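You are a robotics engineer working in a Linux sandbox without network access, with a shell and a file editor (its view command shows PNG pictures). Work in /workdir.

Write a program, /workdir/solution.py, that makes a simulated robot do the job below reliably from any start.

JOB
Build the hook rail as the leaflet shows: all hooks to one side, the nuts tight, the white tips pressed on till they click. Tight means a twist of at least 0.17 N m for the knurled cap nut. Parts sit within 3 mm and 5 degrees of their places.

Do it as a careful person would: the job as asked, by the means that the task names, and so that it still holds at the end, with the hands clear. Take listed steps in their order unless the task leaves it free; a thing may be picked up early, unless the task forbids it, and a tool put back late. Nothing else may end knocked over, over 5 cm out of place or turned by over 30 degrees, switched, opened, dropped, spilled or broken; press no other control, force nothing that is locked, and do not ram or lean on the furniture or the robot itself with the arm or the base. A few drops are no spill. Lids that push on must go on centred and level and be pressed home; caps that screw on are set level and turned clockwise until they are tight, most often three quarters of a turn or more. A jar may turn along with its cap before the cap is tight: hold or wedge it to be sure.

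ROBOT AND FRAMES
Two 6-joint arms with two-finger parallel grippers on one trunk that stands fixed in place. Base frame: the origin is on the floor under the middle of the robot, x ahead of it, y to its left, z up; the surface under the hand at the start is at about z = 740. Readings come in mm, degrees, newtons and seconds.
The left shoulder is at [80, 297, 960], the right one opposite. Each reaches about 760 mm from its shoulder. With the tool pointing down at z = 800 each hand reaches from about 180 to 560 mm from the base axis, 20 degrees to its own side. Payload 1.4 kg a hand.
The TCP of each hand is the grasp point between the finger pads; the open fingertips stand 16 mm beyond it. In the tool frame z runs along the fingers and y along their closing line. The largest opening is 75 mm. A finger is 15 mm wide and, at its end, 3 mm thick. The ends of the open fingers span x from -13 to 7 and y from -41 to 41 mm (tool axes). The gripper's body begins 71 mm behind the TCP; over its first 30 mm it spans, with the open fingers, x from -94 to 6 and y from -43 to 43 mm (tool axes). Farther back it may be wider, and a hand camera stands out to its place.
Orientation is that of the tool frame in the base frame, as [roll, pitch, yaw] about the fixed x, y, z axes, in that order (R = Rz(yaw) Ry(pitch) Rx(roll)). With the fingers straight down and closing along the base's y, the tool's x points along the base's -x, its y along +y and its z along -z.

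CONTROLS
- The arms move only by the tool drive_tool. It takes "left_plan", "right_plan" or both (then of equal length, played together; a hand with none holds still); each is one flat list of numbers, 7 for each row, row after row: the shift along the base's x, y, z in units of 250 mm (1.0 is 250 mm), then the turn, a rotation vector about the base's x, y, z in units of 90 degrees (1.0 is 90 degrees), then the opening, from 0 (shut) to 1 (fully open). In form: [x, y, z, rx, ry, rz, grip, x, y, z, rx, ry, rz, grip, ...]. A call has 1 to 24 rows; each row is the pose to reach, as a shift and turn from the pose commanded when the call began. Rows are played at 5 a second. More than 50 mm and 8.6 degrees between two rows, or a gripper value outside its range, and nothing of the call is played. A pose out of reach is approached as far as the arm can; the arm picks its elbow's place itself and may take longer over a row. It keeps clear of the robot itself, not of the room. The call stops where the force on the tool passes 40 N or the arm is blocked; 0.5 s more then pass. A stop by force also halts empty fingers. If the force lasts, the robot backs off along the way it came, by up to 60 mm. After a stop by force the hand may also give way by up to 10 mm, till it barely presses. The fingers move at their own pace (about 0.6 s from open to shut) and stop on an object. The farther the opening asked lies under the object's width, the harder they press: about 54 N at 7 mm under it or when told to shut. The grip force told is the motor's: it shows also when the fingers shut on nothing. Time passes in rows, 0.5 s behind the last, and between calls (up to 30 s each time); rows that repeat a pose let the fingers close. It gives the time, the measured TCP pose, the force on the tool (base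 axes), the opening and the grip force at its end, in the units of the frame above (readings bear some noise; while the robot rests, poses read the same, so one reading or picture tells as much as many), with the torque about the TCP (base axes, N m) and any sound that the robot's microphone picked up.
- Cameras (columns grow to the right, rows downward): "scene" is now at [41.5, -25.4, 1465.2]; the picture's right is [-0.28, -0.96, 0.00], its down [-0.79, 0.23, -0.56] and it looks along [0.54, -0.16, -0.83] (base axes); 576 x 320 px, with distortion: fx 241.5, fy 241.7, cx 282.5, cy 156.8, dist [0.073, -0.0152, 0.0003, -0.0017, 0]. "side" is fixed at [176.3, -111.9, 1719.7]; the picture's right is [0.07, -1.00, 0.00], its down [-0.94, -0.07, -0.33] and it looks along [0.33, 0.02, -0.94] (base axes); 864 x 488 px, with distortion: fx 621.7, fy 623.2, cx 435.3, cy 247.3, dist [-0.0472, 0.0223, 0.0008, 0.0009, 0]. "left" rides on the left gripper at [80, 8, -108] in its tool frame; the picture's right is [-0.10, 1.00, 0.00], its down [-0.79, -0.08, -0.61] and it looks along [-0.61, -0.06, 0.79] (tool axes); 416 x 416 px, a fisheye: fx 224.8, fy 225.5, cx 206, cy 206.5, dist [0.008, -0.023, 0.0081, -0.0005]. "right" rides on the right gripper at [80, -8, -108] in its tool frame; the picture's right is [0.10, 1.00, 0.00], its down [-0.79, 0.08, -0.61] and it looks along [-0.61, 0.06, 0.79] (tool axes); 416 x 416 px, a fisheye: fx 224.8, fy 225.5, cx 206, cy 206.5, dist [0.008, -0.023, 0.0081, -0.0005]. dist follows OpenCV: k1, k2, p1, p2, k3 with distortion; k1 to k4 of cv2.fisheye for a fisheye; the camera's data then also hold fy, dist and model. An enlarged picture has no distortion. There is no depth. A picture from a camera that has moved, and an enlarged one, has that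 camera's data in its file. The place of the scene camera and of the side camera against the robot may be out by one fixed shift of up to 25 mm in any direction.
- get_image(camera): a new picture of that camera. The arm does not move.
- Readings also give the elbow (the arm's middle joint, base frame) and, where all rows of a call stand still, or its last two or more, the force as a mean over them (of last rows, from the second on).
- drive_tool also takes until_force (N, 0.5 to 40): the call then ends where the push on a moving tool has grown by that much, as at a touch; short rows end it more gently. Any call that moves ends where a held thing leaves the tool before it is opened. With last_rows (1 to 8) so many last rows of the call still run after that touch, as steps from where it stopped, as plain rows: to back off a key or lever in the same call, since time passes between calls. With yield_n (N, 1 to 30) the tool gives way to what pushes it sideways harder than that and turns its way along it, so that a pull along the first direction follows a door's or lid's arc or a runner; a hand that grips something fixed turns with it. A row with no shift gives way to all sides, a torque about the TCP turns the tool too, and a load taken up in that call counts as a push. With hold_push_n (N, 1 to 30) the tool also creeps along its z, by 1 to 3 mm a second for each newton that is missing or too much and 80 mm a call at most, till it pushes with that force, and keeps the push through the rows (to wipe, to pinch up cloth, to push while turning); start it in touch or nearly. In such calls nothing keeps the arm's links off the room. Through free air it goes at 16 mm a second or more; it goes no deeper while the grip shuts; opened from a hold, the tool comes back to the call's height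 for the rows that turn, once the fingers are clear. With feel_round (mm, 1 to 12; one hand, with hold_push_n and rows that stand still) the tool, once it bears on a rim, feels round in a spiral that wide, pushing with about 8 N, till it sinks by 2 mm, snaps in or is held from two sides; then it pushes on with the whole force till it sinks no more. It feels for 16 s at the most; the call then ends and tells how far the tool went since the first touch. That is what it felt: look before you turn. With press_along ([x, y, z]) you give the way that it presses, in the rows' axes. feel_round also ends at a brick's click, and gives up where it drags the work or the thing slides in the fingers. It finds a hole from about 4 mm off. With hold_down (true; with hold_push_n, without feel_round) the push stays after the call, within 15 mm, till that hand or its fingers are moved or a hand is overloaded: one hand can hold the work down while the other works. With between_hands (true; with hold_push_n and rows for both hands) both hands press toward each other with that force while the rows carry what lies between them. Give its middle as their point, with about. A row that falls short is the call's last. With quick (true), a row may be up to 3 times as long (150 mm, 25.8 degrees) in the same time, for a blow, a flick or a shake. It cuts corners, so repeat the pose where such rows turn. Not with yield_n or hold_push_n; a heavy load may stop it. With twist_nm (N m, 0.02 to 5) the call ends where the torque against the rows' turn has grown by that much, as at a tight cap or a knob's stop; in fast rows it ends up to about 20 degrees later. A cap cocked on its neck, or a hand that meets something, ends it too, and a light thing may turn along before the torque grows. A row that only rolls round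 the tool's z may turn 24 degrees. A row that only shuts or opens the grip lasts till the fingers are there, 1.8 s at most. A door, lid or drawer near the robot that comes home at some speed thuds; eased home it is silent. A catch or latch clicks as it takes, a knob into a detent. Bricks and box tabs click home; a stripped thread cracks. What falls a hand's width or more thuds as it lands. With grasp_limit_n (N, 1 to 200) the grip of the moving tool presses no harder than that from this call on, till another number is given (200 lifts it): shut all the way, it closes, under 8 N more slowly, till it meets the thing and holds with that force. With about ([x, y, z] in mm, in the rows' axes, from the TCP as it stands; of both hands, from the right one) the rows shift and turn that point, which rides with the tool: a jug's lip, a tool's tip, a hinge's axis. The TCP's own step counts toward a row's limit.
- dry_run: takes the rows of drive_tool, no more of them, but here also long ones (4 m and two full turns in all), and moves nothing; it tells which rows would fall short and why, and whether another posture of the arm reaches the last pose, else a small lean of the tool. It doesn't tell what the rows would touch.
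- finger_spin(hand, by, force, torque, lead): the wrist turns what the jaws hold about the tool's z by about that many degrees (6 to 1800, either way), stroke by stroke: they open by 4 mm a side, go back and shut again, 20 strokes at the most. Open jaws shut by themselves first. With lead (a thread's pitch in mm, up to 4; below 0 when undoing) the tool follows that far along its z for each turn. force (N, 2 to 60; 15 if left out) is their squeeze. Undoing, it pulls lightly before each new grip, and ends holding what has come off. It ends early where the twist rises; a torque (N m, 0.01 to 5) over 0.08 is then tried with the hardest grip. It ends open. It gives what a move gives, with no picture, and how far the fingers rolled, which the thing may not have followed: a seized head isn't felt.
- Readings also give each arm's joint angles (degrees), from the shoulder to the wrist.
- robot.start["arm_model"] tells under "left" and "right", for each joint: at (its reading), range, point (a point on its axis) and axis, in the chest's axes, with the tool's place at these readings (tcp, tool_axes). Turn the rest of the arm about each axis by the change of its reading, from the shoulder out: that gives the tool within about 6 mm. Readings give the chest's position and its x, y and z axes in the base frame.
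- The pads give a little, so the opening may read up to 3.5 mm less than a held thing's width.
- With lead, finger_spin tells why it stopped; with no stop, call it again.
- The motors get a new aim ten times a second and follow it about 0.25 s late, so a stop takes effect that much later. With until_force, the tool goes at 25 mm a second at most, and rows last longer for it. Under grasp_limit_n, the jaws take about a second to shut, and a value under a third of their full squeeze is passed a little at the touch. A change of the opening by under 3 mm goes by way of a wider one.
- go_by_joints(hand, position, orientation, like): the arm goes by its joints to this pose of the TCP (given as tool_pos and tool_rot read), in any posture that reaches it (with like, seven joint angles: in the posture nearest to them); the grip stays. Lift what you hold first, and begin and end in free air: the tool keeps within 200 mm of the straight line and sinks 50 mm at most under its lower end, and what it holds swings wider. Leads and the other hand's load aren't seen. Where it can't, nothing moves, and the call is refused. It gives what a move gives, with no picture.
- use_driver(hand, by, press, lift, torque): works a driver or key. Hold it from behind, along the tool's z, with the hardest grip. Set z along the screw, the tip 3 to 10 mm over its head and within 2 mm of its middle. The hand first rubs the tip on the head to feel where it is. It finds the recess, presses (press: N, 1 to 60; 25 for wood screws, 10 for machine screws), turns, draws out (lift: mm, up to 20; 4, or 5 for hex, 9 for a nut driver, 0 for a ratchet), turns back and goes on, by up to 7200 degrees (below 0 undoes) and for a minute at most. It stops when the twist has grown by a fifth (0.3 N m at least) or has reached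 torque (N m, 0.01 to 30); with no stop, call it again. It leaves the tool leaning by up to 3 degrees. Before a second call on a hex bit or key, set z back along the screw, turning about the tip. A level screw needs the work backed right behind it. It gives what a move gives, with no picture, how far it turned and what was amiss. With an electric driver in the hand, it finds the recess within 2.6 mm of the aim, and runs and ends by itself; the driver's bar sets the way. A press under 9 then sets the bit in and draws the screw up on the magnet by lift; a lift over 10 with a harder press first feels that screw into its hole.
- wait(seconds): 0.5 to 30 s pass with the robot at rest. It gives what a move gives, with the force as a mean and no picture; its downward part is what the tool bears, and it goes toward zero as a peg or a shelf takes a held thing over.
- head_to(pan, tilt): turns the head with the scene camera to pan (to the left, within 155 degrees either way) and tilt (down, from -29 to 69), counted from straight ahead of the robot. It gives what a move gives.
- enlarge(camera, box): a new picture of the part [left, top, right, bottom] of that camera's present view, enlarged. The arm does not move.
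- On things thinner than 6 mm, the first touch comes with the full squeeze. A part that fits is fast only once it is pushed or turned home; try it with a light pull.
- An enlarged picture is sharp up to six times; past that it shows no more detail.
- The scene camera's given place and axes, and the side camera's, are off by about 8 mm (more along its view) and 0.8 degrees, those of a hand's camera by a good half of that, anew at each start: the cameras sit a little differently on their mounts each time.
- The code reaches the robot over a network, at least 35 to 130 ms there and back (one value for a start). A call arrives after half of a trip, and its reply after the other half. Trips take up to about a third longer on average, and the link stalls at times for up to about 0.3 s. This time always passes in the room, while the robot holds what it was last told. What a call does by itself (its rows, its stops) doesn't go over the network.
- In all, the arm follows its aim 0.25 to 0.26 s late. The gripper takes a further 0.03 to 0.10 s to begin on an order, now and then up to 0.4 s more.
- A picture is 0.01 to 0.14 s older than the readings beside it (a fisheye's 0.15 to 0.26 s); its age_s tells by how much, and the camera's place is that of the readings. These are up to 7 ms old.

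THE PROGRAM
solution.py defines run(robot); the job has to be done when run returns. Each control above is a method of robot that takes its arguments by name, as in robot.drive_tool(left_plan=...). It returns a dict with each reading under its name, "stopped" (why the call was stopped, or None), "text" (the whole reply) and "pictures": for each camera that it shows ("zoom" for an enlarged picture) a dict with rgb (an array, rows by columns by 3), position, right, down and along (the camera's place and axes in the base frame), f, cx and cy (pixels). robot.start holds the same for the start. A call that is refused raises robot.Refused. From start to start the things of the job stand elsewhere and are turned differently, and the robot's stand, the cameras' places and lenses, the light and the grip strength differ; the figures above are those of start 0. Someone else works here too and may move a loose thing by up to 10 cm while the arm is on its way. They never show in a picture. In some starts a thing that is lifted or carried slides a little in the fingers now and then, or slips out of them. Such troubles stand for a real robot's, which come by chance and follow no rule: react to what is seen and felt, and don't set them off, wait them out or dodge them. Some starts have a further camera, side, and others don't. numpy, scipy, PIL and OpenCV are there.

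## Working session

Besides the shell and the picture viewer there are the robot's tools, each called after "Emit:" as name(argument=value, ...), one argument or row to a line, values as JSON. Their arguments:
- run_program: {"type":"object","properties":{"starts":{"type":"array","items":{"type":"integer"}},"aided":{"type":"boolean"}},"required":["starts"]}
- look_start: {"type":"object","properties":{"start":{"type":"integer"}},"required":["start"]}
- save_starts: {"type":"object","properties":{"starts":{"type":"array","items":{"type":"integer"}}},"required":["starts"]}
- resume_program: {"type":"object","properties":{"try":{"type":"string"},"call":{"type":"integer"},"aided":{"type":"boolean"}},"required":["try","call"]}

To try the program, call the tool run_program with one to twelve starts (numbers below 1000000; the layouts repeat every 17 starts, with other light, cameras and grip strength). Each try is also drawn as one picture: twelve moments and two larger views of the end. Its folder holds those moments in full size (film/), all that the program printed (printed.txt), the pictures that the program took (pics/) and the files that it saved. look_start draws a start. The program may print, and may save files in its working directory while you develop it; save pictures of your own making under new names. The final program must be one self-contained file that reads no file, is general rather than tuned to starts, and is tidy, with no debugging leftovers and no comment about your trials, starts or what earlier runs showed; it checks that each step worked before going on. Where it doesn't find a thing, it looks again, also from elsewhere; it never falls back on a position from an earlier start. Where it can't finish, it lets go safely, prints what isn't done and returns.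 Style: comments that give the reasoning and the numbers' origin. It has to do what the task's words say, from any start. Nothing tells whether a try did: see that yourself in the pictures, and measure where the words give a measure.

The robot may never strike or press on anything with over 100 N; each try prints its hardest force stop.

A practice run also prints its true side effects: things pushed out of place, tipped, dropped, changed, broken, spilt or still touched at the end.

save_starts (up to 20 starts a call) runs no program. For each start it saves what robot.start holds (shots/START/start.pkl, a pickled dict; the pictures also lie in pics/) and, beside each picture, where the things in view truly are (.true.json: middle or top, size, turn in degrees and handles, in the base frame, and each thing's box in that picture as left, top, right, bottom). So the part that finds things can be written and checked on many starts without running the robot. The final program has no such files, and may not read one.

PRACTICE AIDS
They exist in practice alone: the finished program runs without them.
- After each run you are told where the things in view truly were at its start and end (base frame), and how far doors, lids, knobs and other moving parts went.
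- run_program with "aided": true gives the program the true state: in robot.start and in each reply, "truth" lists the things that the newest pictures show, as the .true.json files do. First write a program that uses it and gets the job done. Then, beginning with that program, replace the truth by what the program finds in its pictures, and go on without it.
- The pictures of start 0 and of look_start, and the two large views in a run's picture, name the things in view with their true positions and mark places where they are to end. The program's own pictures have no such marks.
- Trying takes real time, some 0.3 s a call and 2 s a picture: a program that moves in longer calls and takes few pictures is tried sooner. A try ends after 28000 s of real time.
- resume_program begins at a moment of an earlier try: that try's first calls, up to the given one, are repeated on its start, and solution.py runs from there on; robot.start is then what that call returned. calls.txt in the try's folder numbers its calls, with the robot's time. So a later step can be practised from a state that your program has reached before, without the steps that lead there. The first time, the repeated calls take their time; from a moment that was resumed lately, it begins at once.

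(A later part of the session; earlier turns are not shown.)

```bash
cd /workdir && cat src/30_survey.py src/40_arm.py
```

```text
# ---------------------------------------------------------------- the survey

# The stretch of table that either arm can reach, in tiles that the head camera enlarges.
TILE_XS = ((120, 360), (340, 580), (560, 820))
TILE_YS = ((-700, -310), (-340, 50), (20, 410))
MAP_GRAIN = 0.7          # mm to a pixel of the map, about what the tiles resolve
MAP_CORNER = np.array([TILE_XS[-1][1], TILE_YS[-1][1], TABLE])
BAR_LIES = TABLE + 14    # on its two blocks


def warmth(rgb):
    """Red over blue: 0.5 to 0.8 on the table's wood in any light, near 0 on the parts."""
    return np.log((rgb[..., 0] + 8.0) / (rgb[..., 2] + 8.0))


def patches(mask, least):
    """The mask's connected patches of at least that many square mm, as pixel lists."""
    count, labels, stats, _ = cv2.connectedComponentsWithStats(mask.astype(np.uint8))
    return [np.argwhere(labels[y:y + h, x:x + w] == i)[:, ::-1] + (x, y)
            for i, (x, y, w, h, area) in enumerate(stats) if i and area * MAP_GRAIN ** 2 >= least]


def morph(mask, operation, size):
    disc = cv2.getStructuringElement(cv2.MORPH_ELLIPSE, (int(size / MAP_GRAIN) | 1,) * 2)
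    return cv2.morphologyEx(mask.astype(np.uint8), operation, disc) > 0


class Survey:
    """Pictures taken from one place, joined into a map that looks straight down."""

    def __init__(self, tiles):
        eye = tiles[0].pos
        x, y = np.meshgrid(np.arange(MAP_CORNER[0], TILE_XS[0][0], -MAP_GRAIN),
                           np.arange(MAP_CORNER[1], TILE_YS[0][0], -MAP_GRAIN), indexing="ij")
        ground = np.stack([x, y, np.full(x.shape, TABLE)], -1)
        rgb, best = np.zeros(ground.shape, np.float32), np.zeros(x.shape)
        for tile in tiles:
            px = tile.pixels(ground).astype(np.float32)
            inside = np.minimum(px, tile.size - 1 - px).min(-1) * tile.shows(px)
            # Each picture has an exposure of its own; its wood is brought to one level.
            wood = tile.rgb[warmth(tile.rgb) > 0.35]
            gain = 130 / np.median(wood[:, 1]) if len(wood) > 2000 else 1.0
            rgb[inside > best] = gain * cv2.remap(tile.rgb, px, None, cv2.INTER_LINEAR)[inside > best]
            best = np.maximum(best, inside)
        self.view = View(dict(rgb=rgb, position=eye, right=[0, -1, 0], down=[-1, 0, 0], along=[0, 0, -1],
                              f=(eye[2] - TABLE) / MAP_GRAIN, cx=(MAP_CORNER[1] - eye[1]) / MAP_GRAIN,
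                              cy=(MAP_CORNER[0] - eye[0]) / MAP_GRAIN))
        soft = cv2.GaussianBlur(rgb, (0, 0), 1.0)
        warm = warmth(soft)
        self.grey = warm < 0.6 * np.median(warm[warm > 0.35])
        # Brightness as a share of the wood's nearby, which evens out the shadows.
        around = lambda a: cv2.blur((a * ~self.grey).astype(np.float32), (120, 120)) + 1e-3 * a.mean()
        self.light = soft[..., 1] / (around(soft[..., 1]) / around(np.ones(x.shape)))

    def ground(self, px, height):
        """The points at this height that these pixels show."""
        offset = (np.asarray(px, float) - self.view.centre) / self.view.focal * (self.view.pos[2] - height)
        return np.concatenate([self.view.pos[:2] - offset[..., ::-1], 0 * offset[..., :1] + height], -1)

    def strip(self, kind, width, height):
        """The plate or the bar: a black strip, 340 mm long and about this wide."""
        for patch in patches(morph(self.grey & (self.light < 0.95), cv2.MORPH_OPEN, 7), 0.6 * 340 * width):
            points = self.ground(patch, height + 4)
            _, _, (along, across, _) = np.linalg.svd(points - points.mean(0), full_matrices=False)
            sizes = np.sqrt(12) * (points @ np.c_[along, across]).std(0)
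            if abs(sizes[0] - 340) < 30 and abs(sizes[1] - width) < 12:
                guess = Thing(kind, points.mean(0) - 4 * UP, turn(2, wrap(heading(across), 180)))
                view = self.view.crop(guess.world(STUD_PLACES), 100)
                # Its length tells how far away it is: the camera's height may be 30 mm off.
                px = self.view.pixels(guess.pos)
                trials = [search(view, guess.at(self.ground(px, height + rise)), 5, step=3)
                          for rise in range(-36, 37, 6)]
                return refine([view], max(trials, key=lambda trial: trial.match), [3, 3, 6, 0, 0, 1], step=2)
        return None

    def leaflet(self):
        """The leaflet on its stand, from the straight foot of the large white patch."""
        for patch in patches(morph(self.grey & (self.light > 1.05), cv2.MORPH_OPEN, 10), 8000):
            lowest = np.zeros(self.view.size[0])
            np.maximum.at(lowest, patch[:, 0], patch[:, 1])
            foot = self.ground(np.c_[np.arange(len(lowest)), lowest][lowest > 20], TABLE)
            lines = [(angle, foot @ flat(angle)) for angle in np.arange(-25.0, 25.0, 0.5)]
            angle, ahead = max(lines, key=lambda line: (line[1] < line[1].min() + 5).sum())
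            ends = (foot @ flat(angle + 90))[ahead < ahead.min() + 5]
            if np.ptp(ends) > 250 and ahead.min() > 400:
                # It is 425 mm wide and 270 mm high, and its top leans back by 150 mm.
                wedge = Hull([(x, y, z) for x, z in ((0, 0), (145, 270), (170, 270), (170, 0))
                              for y in (ends.min() - 3, ends.max() + 3)])
                return Thing("leaflet", flat(angle) * ahead.min() + UP * TABLE, turn(2, angle), [wedge])
        return None

    def parts(self, known):
        """The small parts on the table, leaving out what these known things show."""
        # The parts are under 26 mm wide; plate, bar, leaflet and the room are wider.
        wide = morph(morph(morph(self.grey, cv2.MORPH_CLOSE, 2), cv2.MORPH_OPEN, 27), cv2.MORPH_DILATE, 3)
        small = morph(self.grey & ~wide, cv2.MORPH_OPEN, 3)
        found = []
        for patch in patches(morph(small, cv2.MORPH_CLOSE, 4), 110):
            middle, area = patch.mean(0), len(patch) * MAP_GRAIN ** 2
            length, breadth = 4 * MAP_GRAIN * np.linalg.svd(patch - middle, compute_uv=False) / np.sqrt(len(patch))
            ray = np.array([self.ground(middle, TABLE + height) for height in range(0, 80, 4)])
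            if breadth < 8 or length > 110 or any(thing.gap(ray).min() < 8 for thing in known):
                continue
            # What stands out from the wood is a part's top: black on a spacer, about as
            # bright as the wood on a chrome nut, and half as bright again on a tip.
            light = np.percentile(self.light[patch[:, 1], patch[:, 0]], 75)
            kinds = (["hook"] if length > 42 and area > 550 else ["spacer"] if light < 0.55
                     else ["tip"] if light > 1.45 else ["nut"] if light < 1.1 else ["nut", "tip"])
            fits = [self.part(kind, middle) for kind in kinds]
            found.append(max(fits, key=lambda fit: fit.match + (light - 1.3) * (fit.kind == "tip")))
        return found

    def part(self, kind, middle):
        guess = Thing(kind, self.ground(middle, TABLE + 12) - 12 * UP)
        hook = kind == "hook"
        view = self.view.crop(guess.pos, 130 if hook else 60)
        rough = search(view, guess, 22 if hook else 8, turns=range(0, 360, 5) if hook else (0,))
        return refine([view], rough, [2, 2, 0, 0, 0, 4 * hook])

    def bare(self, points):
        """For each point on the table, how many mm of bare wood lie all round it."""
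        wood = ~morph(self.grey, cv2.MORPH_OPEN, 27) & self.view.rgb.any(-1)
        room = cv2.distanceTransform(np.pad(wood, 1).astype(np.uint8), cv2.DIST_L2, 3) * MAP_GRAIN
        px = np.clip(np.round(self.view.pixels(points)).astype(int), 0, self.view.size - 1)
        return room[px[..., 1] + 1, px[..., 0] + 1]

# ---------------------------------------------------------------- one arm

class Setback(Exception):
    """A step did not work out; the caller looks again and retries."""


# What the readings get wrong, and by about how much (one standard deviation): six joint
# offsets, a shift of the base against the head camera's survey, a turn of the camera
# about the TCP, and the sag of shoulder, elbow and wrist at full lever.
ERROR_SIZES = np.array([0.7, 1, 1, 3, 2.5, 2.5] + [20, 20, 8] + [0.5] * 3 + [0.7, 0.5, 0.5])
FULL_OPENING = 75.0


def joint_errors(q, errors):
    levers = np.sin(np.radians(np.cumsum(q[..., 1:4], -1)))
    extra = np.zeros(q.shape) + errors[:6]
    extra[..., 1:4] += levers * errors[12:15]
    return extra


class Arm:
    """Moves one hand in true coordinates; the calibration turns them into readings."""

    def __init__(self, robot, side):
        self.robot, self.side = robot, side
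        model = robot.start["arm_model"][side]
        self.base = np.array([*model["point"][0][:2], model["point"][1][2]]) + robot.start["chest position"]
        self.errors = np.zeros(len(ERROR_SIZES))
        self.note(robot.start)
        self.aim = self.read
        self.opening = FULL_OPENING
        self.lens = View(robot.start["pictures"][side])
        pos, axes = self.read
        self.mount = self.told_mount = (self.lens.pos - pos) @ axes, axes.T @ self.lens.axes
        self.sightings, self.touches = [], []

    # -- readings and calibration

    def note(self, reply):
        self.reply = reply
        get = lambda name: reply[self.side + "_" + name]
        self.read = np.array(get("tool_pos")), Rotation.from_euler("xyz", get("tool_rot"), degrees=True).as_matrix()
        self.width, self.force, self.moment = get("width"), np.array(get("wrist_force")), np.array(get("moment"))

    def true_pose(self, q, errors):
        pos, axes = forward(q + joint_errors(q, errors))
        return pos + self.base + errors[6:9], axes

    def camera_pose(self, pos, axes, errors):
        axes = axes @ from_rotvec(errors[9:12])
        return pos + axes @ self.mount[0], axes @ self.mount[1]

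    def joints(self, pos, axes):
        """The joint readings that put the hand truly there."""
        q = inverse(pos - self.base - self.errors[6:9], axes)
        stretched = q[..., 2] - JOINT_LOW[2]
        q = q - joint_errors(q, self.errors)
        q[..., 2] = np.minimum(q[..., 2], np.where(stretched < 1, JOINT_LOW[2] + stretched, np.inf))
        return q

    def slack(self, pos, axes):
        """Degrees to the nearest joint limit. The elbow counts half, since the last
        degrees before it is stretched out add next to no reach."""
        q = self.joints(pos, axes)
        room = np.minimum(q - JOINT_LOW, JOINT_HIGH - q)
        return (room * [1, 1, 0.5, 1, 1, 1]).min(-1)

    def to_reading(self, pos, axes):
        q = self.joints(pos, axes)
        q[..., 2] = np.maximum(q[..., 2], JOINT_LOW[2] + 3)      # out of reach: the nearest posture
        (read, read_axes), (true, true_axes) = forward(q), self.true_pose(q, self.errors)
        return pos + read + self.base - true, read_axes @ np.swapaxes(true_axes, -1, -2) @ axes

    def to_true(self, pos, axes):
        return self.true_pose(inverse(pos - self.base, axes), self.errors)

    @property
    def pose(self):
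        return self.to_true(*self.read)

    @property
    def goal(self):
        return self.to_true(*self.aim)

    # -- motion

    def play(self, poses, opening=None, **options):
        """Drive through these true poses, a row each; tells why the call stopped."""
        if opening is not None:
            self.opening = float(np.clip(opening, 0, FULL_OPENING))
        pos, axes = self.to_reading(np.array([p for p, _ in poses]), np.array([a for _, a in poses]))
        for first in range(0, len(poses), 24):
            shifts = pos[first:first + 24] - self.aim[0]
            turns = to_rotvec(axes[first:first + 24] @ self.aim[1].T)
            rows = np.c_[shifts / 250, turns / 90, np.full(len(shifts), self.opening / FULL_OPENING)]
            self.note(self.robot.drive_tool(**{self.side + "_plan": rows.ravel().tolist()}, **options))
            way = np.r_[[self.aim[0]], pos[first:first + 24]]
            self.aim = way[-1], axes[first + len(shifts) - 1]
            if "hold_push_n" in options or "yield_n" in options:
                self.aim = self.read                  # the robot has moved its aim by itself
            elif self.reply["stopped"]:
                # The aim stays on the rows' line, as far along as the tool got.
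                along = np.linspace(way[:-1], way[1:], 20, axis=1).reshape(-1, 3)
                self.aim = along[norm(along - self.read[0]).argmin()], self.aim[1]
                if norm(self.aim[0] - self.read[0]) > 4 or np.ptp(turns, axis=0).max() > 2:
                    self.aim = self.read
            if self.reply["stopped"]:
                return self.reply["stopped"]
        return None

    def line(self, pos, axes=None, step=30.0, origin=None):
        """Poses along the straight way to there, from the present aim if no origin is given."""
        start, start_axes = origin or self.goal
        swing = to_rotvec((start_axes if axes is None else axes) @ start_axes.T)
        count = int(max(1, np.ceil(norm(pos - start) / step), np.ceil(norm(swing) / 7)))
        return [(start + (pos - start) * s, from_rotvec(swing * s) @ start_axes)
                for s in np.arange(1, count + 1) / count]

    def arc(self, origin, target, step=35.0):
        """Poses that swing round the pan axis: reach and roll then change evenly,
        so that no joint meets its end between two poses that are in reach."""
        ends = []
        for pos, axes in (origin, target):
            yaw, roll, pitch = Rotation.from_matrix(axes @ DOWN).as_euler("ZXY", degrees=True)
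            bearing = heading(pos - self.base)
            ends.append([bearing, norm((pos - self.base)[:2]), pos[2], wrap(yaw - bearing), -pitch, roll])
        start, change = np.array(ends[0]), np.subtract(ends[1], ends[0])
        length = norm(change[:3] * [np.radians(max(ends[0][1], ends[1][1])), 1, 1])
        swing = norm(np.array([change[0] + change[3], change[4], change[5]]))
        count = int(np.ceil(max(length / step, swing / 7.0))) + 2
        speed = np.minimum(np.minimum(np.arange(count), np.arange(count)[::-1]) * 0.4 + 0.35, 1.0)
        bearing, out, z, yaw, tilt, roll = (start + np.outer(np.cumsum(speed) / speed.sum(), change)).T
        points = self.base * [1, 1, 0] + flat(bearing) * out[:, None] + UP * z[:, None]
        return list(zip(points, attitude(bearing + yaw, tilt, roll)))

    def move(self, pos, axes=None, step=30.0, **options):
        return self.play(self.line(pos, axes, step), **options)

    def settle(self, pos, axes):
        """Come to rest there. Friction and gear play leave the hand up to 2 mm behind,
        half of it unseen by the readings; a dying spiral leaves it within 0.4 mm."""
        spiral = [(pos + flat(120.0 * k) * 4.5 * 0.79 ** k, turn(2, (-0.79) ** k) @ axes) for k in range(10)]
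        if self.play(self.line(pos, axes) + spiral + [(pos, axes)]):
            raise Setback("the %s hand was stopped on its way" % self.side)
        # What is left is partly chance, and partly sag or a wrong idea of the robot's aim.
        miss, swing = self.read[0] - self.aim[0], to_rotvec(self.read[1] @ self.aim[1].T)
        share = 0.3 if norm(miss) < 3 and norm(swing) < 1 else 0.9
        self.aim = self.aim[0] + share * miss, from_rotvec(share * swing) @ self.aim[1]
        log("  settle", miss, swing)

    def lower(self, depth, force=5):
        """Straight down by at most `depth`, until something is touched."""
        return self.move(self.goal[0] - depth * UP, step=4.0, until_force=force)

    def grip(self, opening, **options):
        self.play([self.goal], opening=opening, **options)

    # -- its camera

    def place(self, view):
        """Give a hand camera's picture the true pose of its camera."""
        if view.joints is None:
            axes = view.axes @ self.told_mount[1].T
            view.joints = inverse(view.pos - axes @ self.told_mount[0] - self.base, axes)
        view.tool = self.true_pose(view.joints, self.errors)
        view.pos, view.axes = self.camera_pose(*view.tool, self.errors)
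        return view

    def wide_view(self):
        return self.place(View(self.robot.get_image(camera=self.side)["pictures"][self.side]))

    def close_view(self, points, margin):
        """An enlarged picture of these points and that many mm around them."""
        self.lens.pos, self.lens.axes = self.camera_pose(*self.pose, self.errors)
        around = margin * np.array([[1, 0, 0], [-1, 0, 0], [0, 1, 0], [0, -1, 0]]) @ self.lens.axes.T
        box = self.lens.box((np.atleast_2d(points)[:, None] + around).reshape(-1, 3), self.lens.size[0] / 6)
        return self.place(View(self.robot.enlarge(camera=self.side, box=box)["pictures"]["zoom"]))

    def fingers_in(self, view):
        return Thing("fingers", *view.tool, fingers(self.width, 80))

    def sees(self, point, cover=()):
        """Whether the point is in the camera's field, with neither hand nor these things before it."""
        self.lens.pos, self.lens.axes = self.camera_pose(*self.pose, self.errors)
        ray = np.linspace(point, self.lens.pos, 80)
        hand = Thing("fingers", *self.pose, fingers(self.width, 87) + [block((-94, 6), (-43, 43), (-101, -71))])
        return (self.lens.shows(self.lens.pixels(point), 18)
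                and all(thing.gap(ray).min() > 5 for thing in [hand, *cover]))

    def find_fingers(self):
        """The camera sits up to 10 mm off its told place; the open fingertips tell the true one."""
        ends = np.array([[7, -40, 6], [7, 40, 6]])
        view = self.close_view(self.pose[0] + ends @ self.pose[1].T, 22)
        guess = Thing("fingers", *view.tool, fingers(FULL_OPENING, 22))
        nearer = unit(view.pos - guess.pos)
        found = max((search(view, guess.at(guess.pos + mm * nearer), 14, grain=0.5, level=False)
                     for mm in range(-12, 13, 3)), key=lambda trial: trial.match)
        found = refine([view], found, [4, 4, 4, 0.4, 0.4, 0.4], prior=guess)
        log("fingers", self.side, (found.pos - guess.pos) @ guess.axes, found.match)
        views = [self.close_view(found.world(end), 20) for end in ends]
        found = refine(views, found, [4, 4, 4, 0.4, 0.4, 0.4], prior=guess)
        log("fingers", self.side, (found.pos - guess.pos) @ guess.axes, to_rotvec(guess.axes.T @ found.axes), found.match)
        show(views[0], [found], "fingers")
        show(views[1], [found], "fingers")
        if found.match > 0.3:
            self.mount = (view.pos - found.pos) @ found.axes, found.axes.T @ view.axes
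        return found.match > 0.3

    def sight(self, view, point, spot, doubt):
        """Remember that the view shows this spot of the plate at that point, to within `doubt` degrees."""
        self.sightings.append((view.joints, (point - view.pos) @ view.axes, spot, doubt))

    def touch_table(self):
        """Feel for the table with the fingertips, from 12 mm over it."""
        if self.lower(24):
            self.touches.append(inverse(self.read[0] - self.base, self.read[1]))
        log("table", self.pose[0], self.force)
        self.move(self.goal[0] + 30 * UP)

    def calibrate(self, plate, play):
        """Find the errors with which all sightings agree, and the plate's pose, which may
        differ by about `play` mm from the given one. A single picture tells a direction
        well and a distance badly, hence the twentyfold doubt along the line of sight."""
        joints, seen, spots, doubts = (np.array(column) for column in zip(*self.sightings))
        rays, count = unit(seen), len(ERROR_SIZES)
        moved = lambda x: plate.at(plate.pos + play * x[:3] * [1, 1, 0.2], turn(2, play / 5 * x[3]) @ plate.axes)

        def misses(x):
            errors = x[:count] * ERROR_SIZES
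            pos, axes = self.camera_pose(*self.true_pose(joints, errors), errors)
            miss = np.einsum("ni,nij->nj", moved(x[count:]).world(spots) - pos, axes) - seen
            miss = (miss - 0.95 * (miss * rays).sum(1)[:, None] * rays) / (np.radians(doubts) * norm(seen))[:, None]
            pos, axes = self.true_pose(np.reshape(self.touches, (-1, 6)), errors)
            over_table = pos[:, 2] + FINGERTIP * axes[:, 2, 2] - TABLE
            return np.r_[(miss / (1 + (norm(miss)[:, None] / 3) ** 2) ** 0.25).ravel(), over_table / 0.5, x]

        fit = least_squares(misses, np.r_[self.errors / ERROR_SIZES, np.zeros(4)])
        self.errors = fit.x[:count] * ERROR_SIZES
        self.fit = fit
        return moved(fit.x[count:])

    # -- room for the hand

    def shape(self, opening):
        """The hand's solids in tool axes, from the task's figures and side views of it."""
        roots = [Hull([(x, side * (opening / 2 + y), FINGERTIP - back)
                       for back, far, thick in ((25, -27, 7.5), (70, -75, 22), (87, -94, 22))
                       for x in (7, far) for y in (0, thick)]) for side in (-1, 1)]
        corners = np.array([(x, y, z) for x in (-14, 14) for y in (-14, 14) for z in (-26, 2)])
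        camera = Hull(corners @ self.told_mount[1].T + self.told_mount[0])
        strut, body = block((-20, 80), (-15, 15), (-125, -111)), block((-94, 8), (-45, 45), (-101, -71))
        return fingers(opening, 25) + roots + [camera, strut, body, block((-76, -12), (-32, 32), (-200, -101))]

    def own_stand(self):
        """The board that carries the arms overhangs the table; arms and head stand on it."""
        posts = [Lathe([(55, 880), (55, 1100)], (x, y, 0)) for x, y in ((60, 300), (60, -300), (-30, 0))]
        return Thing("stand", self.errors[6:9], solids=[block((-150, 153), (-452, 452), (805, 882))] + posts)

    def clearance(self, poses, opening, things, load=None):
        """The least gap in mm that hand and load leave to these things at these poses."""
        pos, axes = np.array([p for p, _ in poses]), np.array([a for _, a in poses])
        hand = Thing("hand", (0, 0, 0), solids=self.shape(opening))
        points = np.concatenate([solid.corners for solid in hand.solids] + ([load.skin] if load else []))
        points = pos[:, None] + points @ axes.transpose(0, 2, 1)
        # The motor of the wrist's yaw stands 100 mm forward of the wrist and doesn't roll with the hand.
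        q = self.joints(pos, axes)
        forward_axis = (turn(2, q[:, 0]) @ turn(1, q[:, 1:4].sum(1) - 180))[:, :, 0]
        motor = pos - axes @ WRIST_TO_TCP + 75 * forward_axis
        gaps = [1e3]
        for thing in things:
            if thing.gap(pos).min() > 300:
                continue
            skin = thing.skin[None] - pos[:, None]
            near = (skin @ axes)[norm(skin) < 230]
            gaps += [thing.gap(points).min(), thing.gap(motor).min() - 42, hand.gap(near).min(initial=1e3)]
        return min(gaps)
```

```bash
cd /workdir && cat src/50_plan.py src/60_job.py
```

```text
# ---------------------------------------------------------------- choosing a grip

# Where a part is held: its width between the pads, and how far over its foot the
# fingertips end (on a hook's hub just over the saddle, on the bar a little under it).
HOLDS = dict(spacer=(20, 3), nut=(22, 5), tip=(15, 3), hook=(20, 10), prong=(7, 24), bar=(30, -3))
ROUND = ("spacer", "nut", "tip")
SIDE_ROOM = 7.0                      # between an open finger and the part
PAD = np.array([1.5, 0.0, 13.0])     # the middle of the pad's end, in tool axes
TILTS = (0, 5, 10, -10, 15, 20, -20, 25, 30, -30, 35, 40, 44, 48, 52)
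HOVER = 45.0                         # how far a hand draws back from its work


class Grip:
    """The tool's pose in a part's frame. Tilting the hand about its closing line adds up
    to 200 mm of reach and leaves the pads flat on the part's upright sides."""

    def __init__(self, hold, tilt, turned=0.0, roll=0.0):
        self.hold, self.tilt, self.turned, self.roll = hold, tilt, turned, roll
        self.width, low = HOLDS[hold]
        self.opening = self.width + 2 * SIDE_ROOM
        self.axes = attitude(turned, tilt, roll)
        lowest = min(self.axes[2] @ (x, 0, FINGERTIP) for x in (-4.2, 7))
        self.pos = PRONG * (hold == "prong") - self.axes @ PAD * [1, 1, 0] + UP * (low - lowest)
        self.cost = (2 * abs(tilt) + 4 * abs(roll) + 60 * (hold == "prong")
                     + 0.4 * abs(wrap(turned, 180)) * (hold == "hook"))

    def on(self, part):
        return part.world(self.pos), part.axes @ self.axes


def grips(kind, tilts=TILTS, prong=False):
    if kind == "hook":       # the fingers have to pass either side of its arm
        found = [Grip(kind, tilt, side + askew) for tilt in tilts for side in (0, 180)
                 for askew in (0, -15, 15, -30, 30)]
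        found += [Grip("prong", tilt, turned) for tilt in tilts for turned in range(0, 360, 20) if prong]
    elif kind == "bar":      # across its middle, where it hangs level
        found = [Grip(kind, tilt, turned, roll) for tilt in range(-30, 31, 5) for turned in (-90, 90)
                 for roll in (0, -4, 4, -8, 8, -12, 12, -16, 16)]
    else:
        found = [Grip(kind, tilt) for tilt in tilts]
    return sorted(found, key=lambda grip: grip.cost)


def drawn_back(pose, distance):
    """Straight up, and a little back for a tilted hand, which has less reach higher up."""
    pos, axes = pose
    return pos + distance * (UP - 0.3 * axes[..., 2] * [1, 1, 0]), axes


class Workplace:
    """Where everything is, and how a hand gets about between it."""

    def __init__(self):
        self.plate = self.leaflet = self.map = None
        self.loose = []          # parts on the table, the bar among them
        self.fitted = []         # parts on the rail
        self.blocks = []

    def on_plate(self, thing):
        return thing.carried_by(self.plate.pos, self.plate.axes)

    def move_plate(self, plate):
        own = [part.seen_from(self.plate.pos, self.plate.axes) for part in self.fitted]
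        self.plate = plate
        self.fitted = [self.on_plate(part) for part in own]

    def things(self, but=None):
        things = [self.plate, self.leaflet] + self.fitted + self.loose + self.blocks
        return [thing for thing in things if thing is not None and thing is not but]

    def has_room(self, arm, grip, place, but):
        """Whether the open hand fits round a part at that place, and on its way in."""
        pose, things = grip.on(place), self.things(but)
        if place.kind == "hook":
            things.append(Thing("rest", place.pos, place.axes, place.solids[:2] if grip.hold == "hook"
                                else place.solids[2:]))
        poses = [drawn_back(pose, distance) for distance in (0, 15, HOVER)]
        camera_low = (pose[0] + pose[1] @ arm.told_mount[0])[2] - 18
        return (camera_low > TABLE + 8 and arm.clearance(poses, grip.opening, [arm.own_stand()]) > 6
                and arm.clearance(poses, grip.opening, things) > 2.5)

    def best_place(self, arm, grip, places, but, limit=np.inf):
        """Of these (cost, place) pairs the cheapest that this grip can serve, with its cost.
        A round part is given the yaw that suits the hand."""
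        swings = np.arange(-180, 180, 10) if places[0][1].kind in ROUND else np.zeros(1)
        extra = np.repeat([cost for cost, _ in places], len(swings))
        pos = np.repeat([place.pos for _, place in places], len(swings), 0)
        yaws = np.add.outer([place.yaw for _, place in places], swings).ravel()
        pose = pos + turn(2, yaws) @ grip.pos, turn(2, yaws) @ grip.axes
        slack = np.minimum(arm.slack(*pose), arm.slack(*drawn_back(pose, HOVER)))
        costs = extra + 0.1 * np.abs(wrap(yaws + grip.turned - heading(pos - arm.base))) + 150 / np.maximum(slack, 1)
        for i in np.argsort(costs):
            if slack[i] > 5 and costs[i] < limit:
                place = places[0][1].at(pos[i], turn(2, yaws[i]))
                if self.has_room(arm, grip, place, but):
                    return costs[i], place
        return np.inf, None

    def transfer(self, arm, part, targets, choices):
        """The best of these grips with which the arm can move the part to one of the
        (cost, place) targets: the grip and the part's poses before and after, or None."""
        best_cost, best = np.inf, None
        for grip in choices:
            if grip.cost >= best_cost or not targets:
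                break
            taking, start = self.best_place(arm, grip, [(grip.cost, part)], part, best_cost)
            if start:
                # A part that is gripped askew comes straight between the pads as it is lifted.
                straight = Grip(grip.hold, grip.tilt, grip.turned)
                leaving, end = self.best_place(arm, straight, targets, part, best_cost - taking)
                if end:
                    best_cost, best = taking + leaving, (grip, start, end)
        return best

    def open_table(self, but=None):
        """Points all over the table, and how much room there is round each."""
        x, y = np.meshgrid(np.arange(260.0, 600, 20), np.arange(-560.0, 400, 20))
        points = np.c_[x.ravel(), y.ravel(), np.full(x.size, TABLE)]
        gaps = [thing.gap(points + 5 * UP) for thing in self.things(but)]
        return points, np.min([self.map.bare(points) + 10] + gaps, 0)

    def free_spots(self, part, right):
        """(cost, place) pairs on the table from which the right hand can take the part
        upright. The more room the better, and a hook is wanted as it will sit."""
        points, room = self.open_table(but=part)
        others = self.things(but=part)
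        reach = norm((points - right.base)[:, :2])
        costs = np.maximum(70 - room, 0) + 0.15 * np.maximum(np.abs(reach - 350) - 50, 0)
        spots = []
        for i in np.argsort(costs):
            if room[i] > 32 and 230 < reach[i] < 480 and all(norm(points[i] - spot.pos) > 45 for _, spot in spots):
                for swing in range(-180, 180, 20) if part.kind == "hook" else (0,):
                    spot = part.at(points[i], turn(2, self.plate.yaw + 180 + swing))
                    if (min(thing.gap(spot.skin).min() for thing in others) > 15
                            and self.map.bare(spot.skin * [1, 1, 0] + TABLE * UP).min() > 12):
                        spots.append((costs[i] + abs(swing), spot))
        return spots

    def route(self, arm, target, load=None):
        """Poses from the hand's aim to the target: up, clear of the board, across and down."""
        def in_the_open(pose, height, pull):
            pos, axes = drawn_back(pose, max(height - pose[0][2], 0))
            inward = unit((arm.base - pos) * [1, 1, 0])
            above = next((pos + mm * inward for mm in range(0, 200, 10) if arm.slack(pos + mm * inward, axes) > 4), pos)
            pos = above + inward * min(pull, max(norm((above - arm.base)[:2]) - 380, 0))
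            near_board = abs(pos[1]) < 520 and pos[2] < 1000
            return (above, axes), (np.r_[max(pos[0], 300), pos[1:]] if near_board else pos, axes)

        things, routes = self.things() + [arm.own_stand()], []
        for height, pull in ((TABLE + 115, 0), (TABLE + 115, 70), (TABLE + 170, 70), (TABLE + 170, 200), (1020, 200)):
            corners = [arm.goal, *in_the_open(arm.goal, height, pull), *in_the_open(target, height, pull)[::-1], target]
            poses = []
            for leg, (origin, end) in enumerate(zip(corners, corners[1:])):
                if leg == 2:
                    poses += arm.arc(origin, end)
                elif norm(end[0] - origin[0]) > 1:
                    poses += arm.line(*end, step=25.0, origin=origin)
            slack = min(arm.slack(*pose) for pose in poses)
            routes.append((min(arm.clearance(poses[:-1], arm.opening, things, load), 10 + 10 * slack), poses))
            if routes[-1][0] > 10:
                break
        return max(routes, key=lambda route: route[0])[1]


# ---------------------------------------------------------------- finding and fetching

# Hand poses for the calibration: stud, yaw against the arm's own direction, tilt, and the
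# TCP's height over the stud. They differ in each wrist joint, to tell the errors apart.
TEST_POSES = dict(right=[(2, 0, 0, 90), (3, 0, 0, 35), (3, 70, 5, 45), (2, -60, 5, 45), (1, 0, 30, 40),
                         (0, 0, 22, 35), (2, 0, -10, 40)],
                  left=[(0, 0, 15, 110), (0, 35, 25, 50), (0, -20, 35, 40)])
# Where the fingertips feel for the table: bearing and distance from the arm's base.
TOUCH_SPOTS = dict(right=[(45, 430), (20, 230), (-30, 400)], left=[(-15, 430), (-35, 280)])
TRAIL = 1.3                  # how far over its aim a hand ends that comes down
STUD_SPOT = 50.0 * UP        # in the stud's bright thread, which is what a fit goes by


class Hands(Workplace):
    """Finds things with the cameras, takes them up and sets them down."""

    def __init__(self, robot):
        super().__init__()
        self.robot = robot
        self.right, self.left = Arm(robot, "right"), Arm(robot, "left")
        self.head_error = None

    def travel(self, arm, target, load=None, opening=None):
        if arm.play(self.route(arm, target, load), opening=opening):
            raise Setback("the %s hand was stopped on its way" % arm.side)

    def park(self, arm):
        """Out to its own side, clear of the other arm and of the head camera's view."""
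        outward = 85.0 * np.sign(arm.base[1])
        target = arm.base * [1, 1, 0] + flat(outward) * 260 + UP * 1020, attitude(outward)
        if norm(arm.goal[0] - target[0]) > 60:
            arm.play(self.route(arm, target) if self.plate else arm.arc(arm.goal, target))

    def survey(self):
        """Map the table with the head camera."""
        self.park(self.left)
        self.park(self.right)
        self.robot.head_to(pan=-12, tilt=60)          # the middle of the tiles
        lens = View(self.robot.get_image(camera="scene")["pictures"]["scene"])
        boxes = [lens.box(np.array([(x, y, z) for x in xs for y in ys for z in (TABLE, TABLE + 20)]), 96)
                 for xs in TILE_XS for ys in TILE_YS]
        tiles = [View(self.robot.enlarge(camera="scene", box=box)["pictures"]["zoom"]) for box in boxes]
        if self.head_error is None:
            plate = Survey(tiles).strip("plate", 62, TABLE)
            if plate is None:
                raise Setback("the wall plate is not in sight")
            self.head_error = plate.pos[2] - TABLE
        for tile in tiles:
            tile.pos = tile.pos - UP * self.head_error
        self.map = Survey(tiles)
        level = lambda thing, height: thing.at(self.map.ground(self.map.view.pixels(thing.pos), height))
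        self.plate = level(self.map.strip("plate", 62, TABLE), TABLE)
        bar = level(self.map.strip("bar", 33, BAR_LIES), BAR_LIES)
        self.blocks = [Thing("blocks", bar.pos, bar.axes, [block((-28, 28), (y - 8, y + 8), (-14, 0)) for y in (-85, 85)])]
        self.leaflet = self.map.leaflet()
        self.loose = [bar]
        self.loose += self.map.parts(self.things())
        log("survey", [(p.kind, p.pos[:2].round().tolist()) for p in self.loose], self.plate.pos)

    def look(self, arm, thing, reach, spread, turns=(0,), but=None, level=True, cover=()):
        """Find the thing in an enlarged picture, within `reach` mm of where it is expected."""
        view = arm.close_view(thing.skin, reach + 4)
        cover = [arm.fingers_in(view), *cover] + [other for other in self.things(but) if other.kind != "plate"
                                                  and other.gap(np.array([thing.pos, view.pos])).min() < 120]
        rough = search(view, thing, reach, turns, grain=0.5, cover=cover, level=level)
        found = refine([view], rough, spread, cover=cover, prior=rough if reach > 8 else thing)
        found.view = view
        show(view, [found], thing.kind, cover)
        return found

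    def calibrate(self, arm):
        """Look at the studs from several sides, and work out from that where the hand truly is."""
        play = 8.0 if arm is self.right else 0.5
        surveyed, arm.sightings, arm.touches = self.plate, [], []
        if arm is self.left:
            arm.errors[6:9] = self.right.errors[6:9]
        # The black fingertips show best against bare wood, which there is beside the plate.
        for bearing in (-25, -50, 0):
            pose = arm.base * [1, 1, 0] + flat(bearing) * 280 + UP * (TABLE + 170), attitude(bearing)
            self.travel(arm, pose, opening=FULL_OPENING)
            if arm.find_fingers():
                break
        for number, (index, yaw, tilt, height) in enumerate(TEST_POSES[arm.side]):
            pos = self.plate.world(STUD_PLACES[index]) + UP * (STUD_TOP + height)
            outward = unit((pos - arm.base) * [1, 1, 0])
            axes = attitude(heading(outward) + yaw, tilt)
            poses = [(pos - mm * outward, axes) for mm in range(60 * (number == 0), 300, 10)]
            pose = next((pose for pose in poses if arm.slack(*pose) > 12
                         and arm.clearance([pose], FULL_OPENING, self.things()) > 15), None)
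            if pose is None:
                continue
            self.travel(arm, pose, opening=FULL_OPENING)
            arm.settle(*pose)
            if number == 0:
                # The studs are all alike, so first the plate's ends have to tell which is which.
                view = arm.wide_view()
                rough = search(view, self.plate, 70, range(-6, 7, 2), grain=1.5, step=3, cover=[arm.fingers_in(view)])
                show(view, [rough], "plate")
                for spot in STUD_PLACES[[0, 3]] + STUD_SPOT:
                    arm.sight(view, rough.world(spot), spot, 1.5)
                self.move_plate(arm.calibrate(surveyed, play))
            for place in STUD_PLACES:
                stud = Thing("stud", self.plate.world(place))
                if arm.sees(stud.world(STUD_SPOT)):
                    found = self.look(arm, stud, 14, [3, 3, 1, 2, 2, 0])
                    if found.match > 0.35:
                        arm.sight(found.view, found.world(STUD_SPOT), place + STUD_SPOT, 0.12)
            self.move_plate(arm.calibrate(surveyed, play))
        # The studs stand in one line and leave open how the table leans about it.
        points, room = self.open_table()
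        for bearing, reach in TOUCH_SPOTS[arm.side]:
            costs = norm((points - arm.base - flat(bearing) * reach)[:, :2]) + 5 * np.maximum(50 - room, 0)
            for point in points[np.argsort(costs)[:30]]:
                pose = point + UP * (FINGERTIP + 12), attitude(heading(point - arm.base))
                if (arm.slack(*drawn_back(pose, 30)) > 5
                        and arm.clearance([(pose[0] - 12 * UP, pose[1])], 10, self.things() + [arm.own_stand()]) > 20):
                    self.travel(arm, pose, opening=10)
                    arm.touch_table()
                    break
        self.move_plate(arm.calibrate(surveyed, play))
        log("cal", arm.errors, self.plate.pos, norm(arm.fit.fun[:3 * len(arm.sightings)].reshape(-1, 3)), arm.fit.fun[3 * len(arm.sightings):][:len(arm.touches)])

    def sight_part(self, arm, part, reach, spread, turns=0, **options):
        """Like look, for any part; the bar is too long for one picture."""
        if part.kind == "bar":
            return self.look_along(arm, part, reach, spread[:5] + [1.0], **options)
        if part.kind == "hook":
            return self.look(arm, part, reach, spread[:5] + [3], range(-turns, turns + 1, 2), **options)
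        return self.look(arm, part, reach, spread, **options)

    def look_along(self, arm, thing, reach, spread, but=None, level=True, cover=()):
        """Find the bar or the plate from pictures of each hole or stud in sight."""
        rise = STUD_SPOT if thing.kind == "plate" else 6 * UP
        spots = [spot for spot in thing.world(STUD_PLACES + rise) if arm.sees(spot, cover)]
        if not spots:
            return thing.at(thing.pos)
        views = [arm.close_view(spot, reach + 20) for spot in sorted(spots, key=lambda s: norm(s - arm.lens.pos))]
        cover = [arm.fingers_in(views[0]), *cover]
        rough = search(views[0], thing, reach, grain=0.5, cover=cover, level=level)
        # The nearest picture places one spot; the others turn the thing about that spot:
        # on the table about the upright, in the hand about the closing line.
        pivot = rough.pos + min(spots, key=lambda s: norm(s - arm.lens.pos)) - thing.pos
        swings = from_rotvec(np.outer(np.arange(-6, 6.1, 0.5), UP / 2 if level else thing.axes[:, 0]))
        trials = [rough.at(pivot + swing @ (rough.pos - pivot), swing @ rough.axes) for swing in swings]
        if thing.kind == "bar" and len(views) > 1:
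            rough = max(trials, key=lambda trial: sum(search(view, trial, 0.8, cover=cover, level=False).match
                                                      for view in views[1:]))
        found = refine(views, refine(views, rough, spread, cover=cover), spread, cover=cover, prior=thing)
        found.view = views[0]
        for view in views:
            show(view, [found], thing.kind, cover)
        return found

    def take(self, arm, grip, part, known):
        """Pick up the part, which the survey knows as `known`; gives its pose in the hand."""
        # Two looks from 35 mm apart tell how far away it is.
        pos, axes = drawn_back(grip.on(part), HOVER)
        sides = [(pos + mm * unit(axes[:, 1] * [1, 1, 0]), axes) for mm in (35, -35, 0)]
        first = next((pose for pose in sides if arm.slack(*pose) > 3 and arm.clearance(
            [pose, ((pos + pose[0]) / 2, axes)], grip.opening, self.things() + [arm.own_stand()]) > 10), sides[2])
        self.travel(arm, first, opening=grip.opening)
        fits, height = [], part.pos[2]
        for reach, play, turns in ((18, 3, 10), (5, 2, 2)):
            if fits:
                arm.move(*drawn_back(grip.on(part), HOVER))
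            arm.settle(*(drawn_back(grip.on(part), 24) if fits else first))
            fits.append(self.sight_part(arm, part, reach, [play, play, 1.5, 0, 0, 0], turns, but=known))
            was, part = part, fits[-1] if part.kind == "bar" else crossing(fits, height)
            log("look", part.kind, fits[-1].pos - was.pos, part.pos - was.pos, wrap(part.yaw - was.yaw), fits[-1].match)
            if fits[-1].match < 0.38:
                raise Setback("a %s is not where it was" % part.kind)
        pos, axes = grip.on(part)
        if arm.play(arm.line(pos + 12 * UP, axes, 6.0) + arm.line(pos - TRAIL * UP, axes, 4.0, (pos + 12 * UP, axes)),
                    until_force=12):
            if arm.pose[0][2] > pos[2] + 3.5:
                raise Setback("the fingers met something beside a %s" % part.kind)
            arm.move(arm.goal[0] + 2.5 * UP)
        arm.grip(0)
        log("shut", arm.width, arm.force, arm.pose[0] - pos)
        if abs(arm.width + 1.5 - grip.width) > 3.2:
            raise Setback("the fingers missed a %s" % part.kind)
        load = part.seen_from(*arm.pose)
        # The pads centre it between them.
        load.pos[1] -= load.world(PRONG * (grip.hold == "prong") + UP * (HOLDS[grip.hold][1] + 3))[1]
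        self.loose.remove(known)
        arm.play(arm.line(pos + 12 * UP, step=5.0) + arm.line(*drawn_back((pos, axes), HOVER), 15.0, (pos + 12 * UP, axes)))
        if grip.roll:
            load = load.at(load.pos, Grip(grip.hold, grip.tilt, grip.turned).axes.T)
        return self.in_hand(arm, load)

    def in_hand(self, arm, load):
        """The load's present pose in the hand, in which it may have slid."""
        found = self.sight_part(arm, load.carried_by(*arm.pose), 6, [1, 1, 1, 2, 2, 0], 6, level=False)
        new = found.seen_from(*found.view.tool)
        new.seen = found
        log("held", arm.width, new.pos - load.pos, to_rotvec(new.axes @ load.axes.T), found.match)
        if found.match < 0.35 or arm.width < 3:
            raise Setback("a %s is no longer in the hand" % load.kind)
        return new

    def release(self, arm, opening):
        arm.grip(opening)
        pos, axes = arm.goal
        arm.play(arm.line(pos + 22 * UP, step=8.0) + [drawn_back((pos, axes), HOVER)])

    def set_down(self, arm, load, spot, opening):
        pos, axes = holding(load, spot)
        self.travel(arm, drawn_back((pos, axes), HOVER), load)
        load = self.in_hand(arm, load)
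        pos, axes = holding(load, spot)
        arm.move(pos + 8 * UP, axes, step=15.0)
        log("set down", arm.lower(16), load.carried_by(*arm.pose).pos - spot.pos)
        left = load.carried_by(*arm.pose)
        self.loose.append(left.at(left.pos * [1, 1, 0] + TABLE * UP, turn(2, left.yaw)))
        self.release(arm, opening)
        return self.loose[-1]


def holding(load, place):
    """The hand's pose that brings its load to this place."""
    axes = place.axes @ load.axes.T
    return place.pos - axes @ load.pos, axes
```

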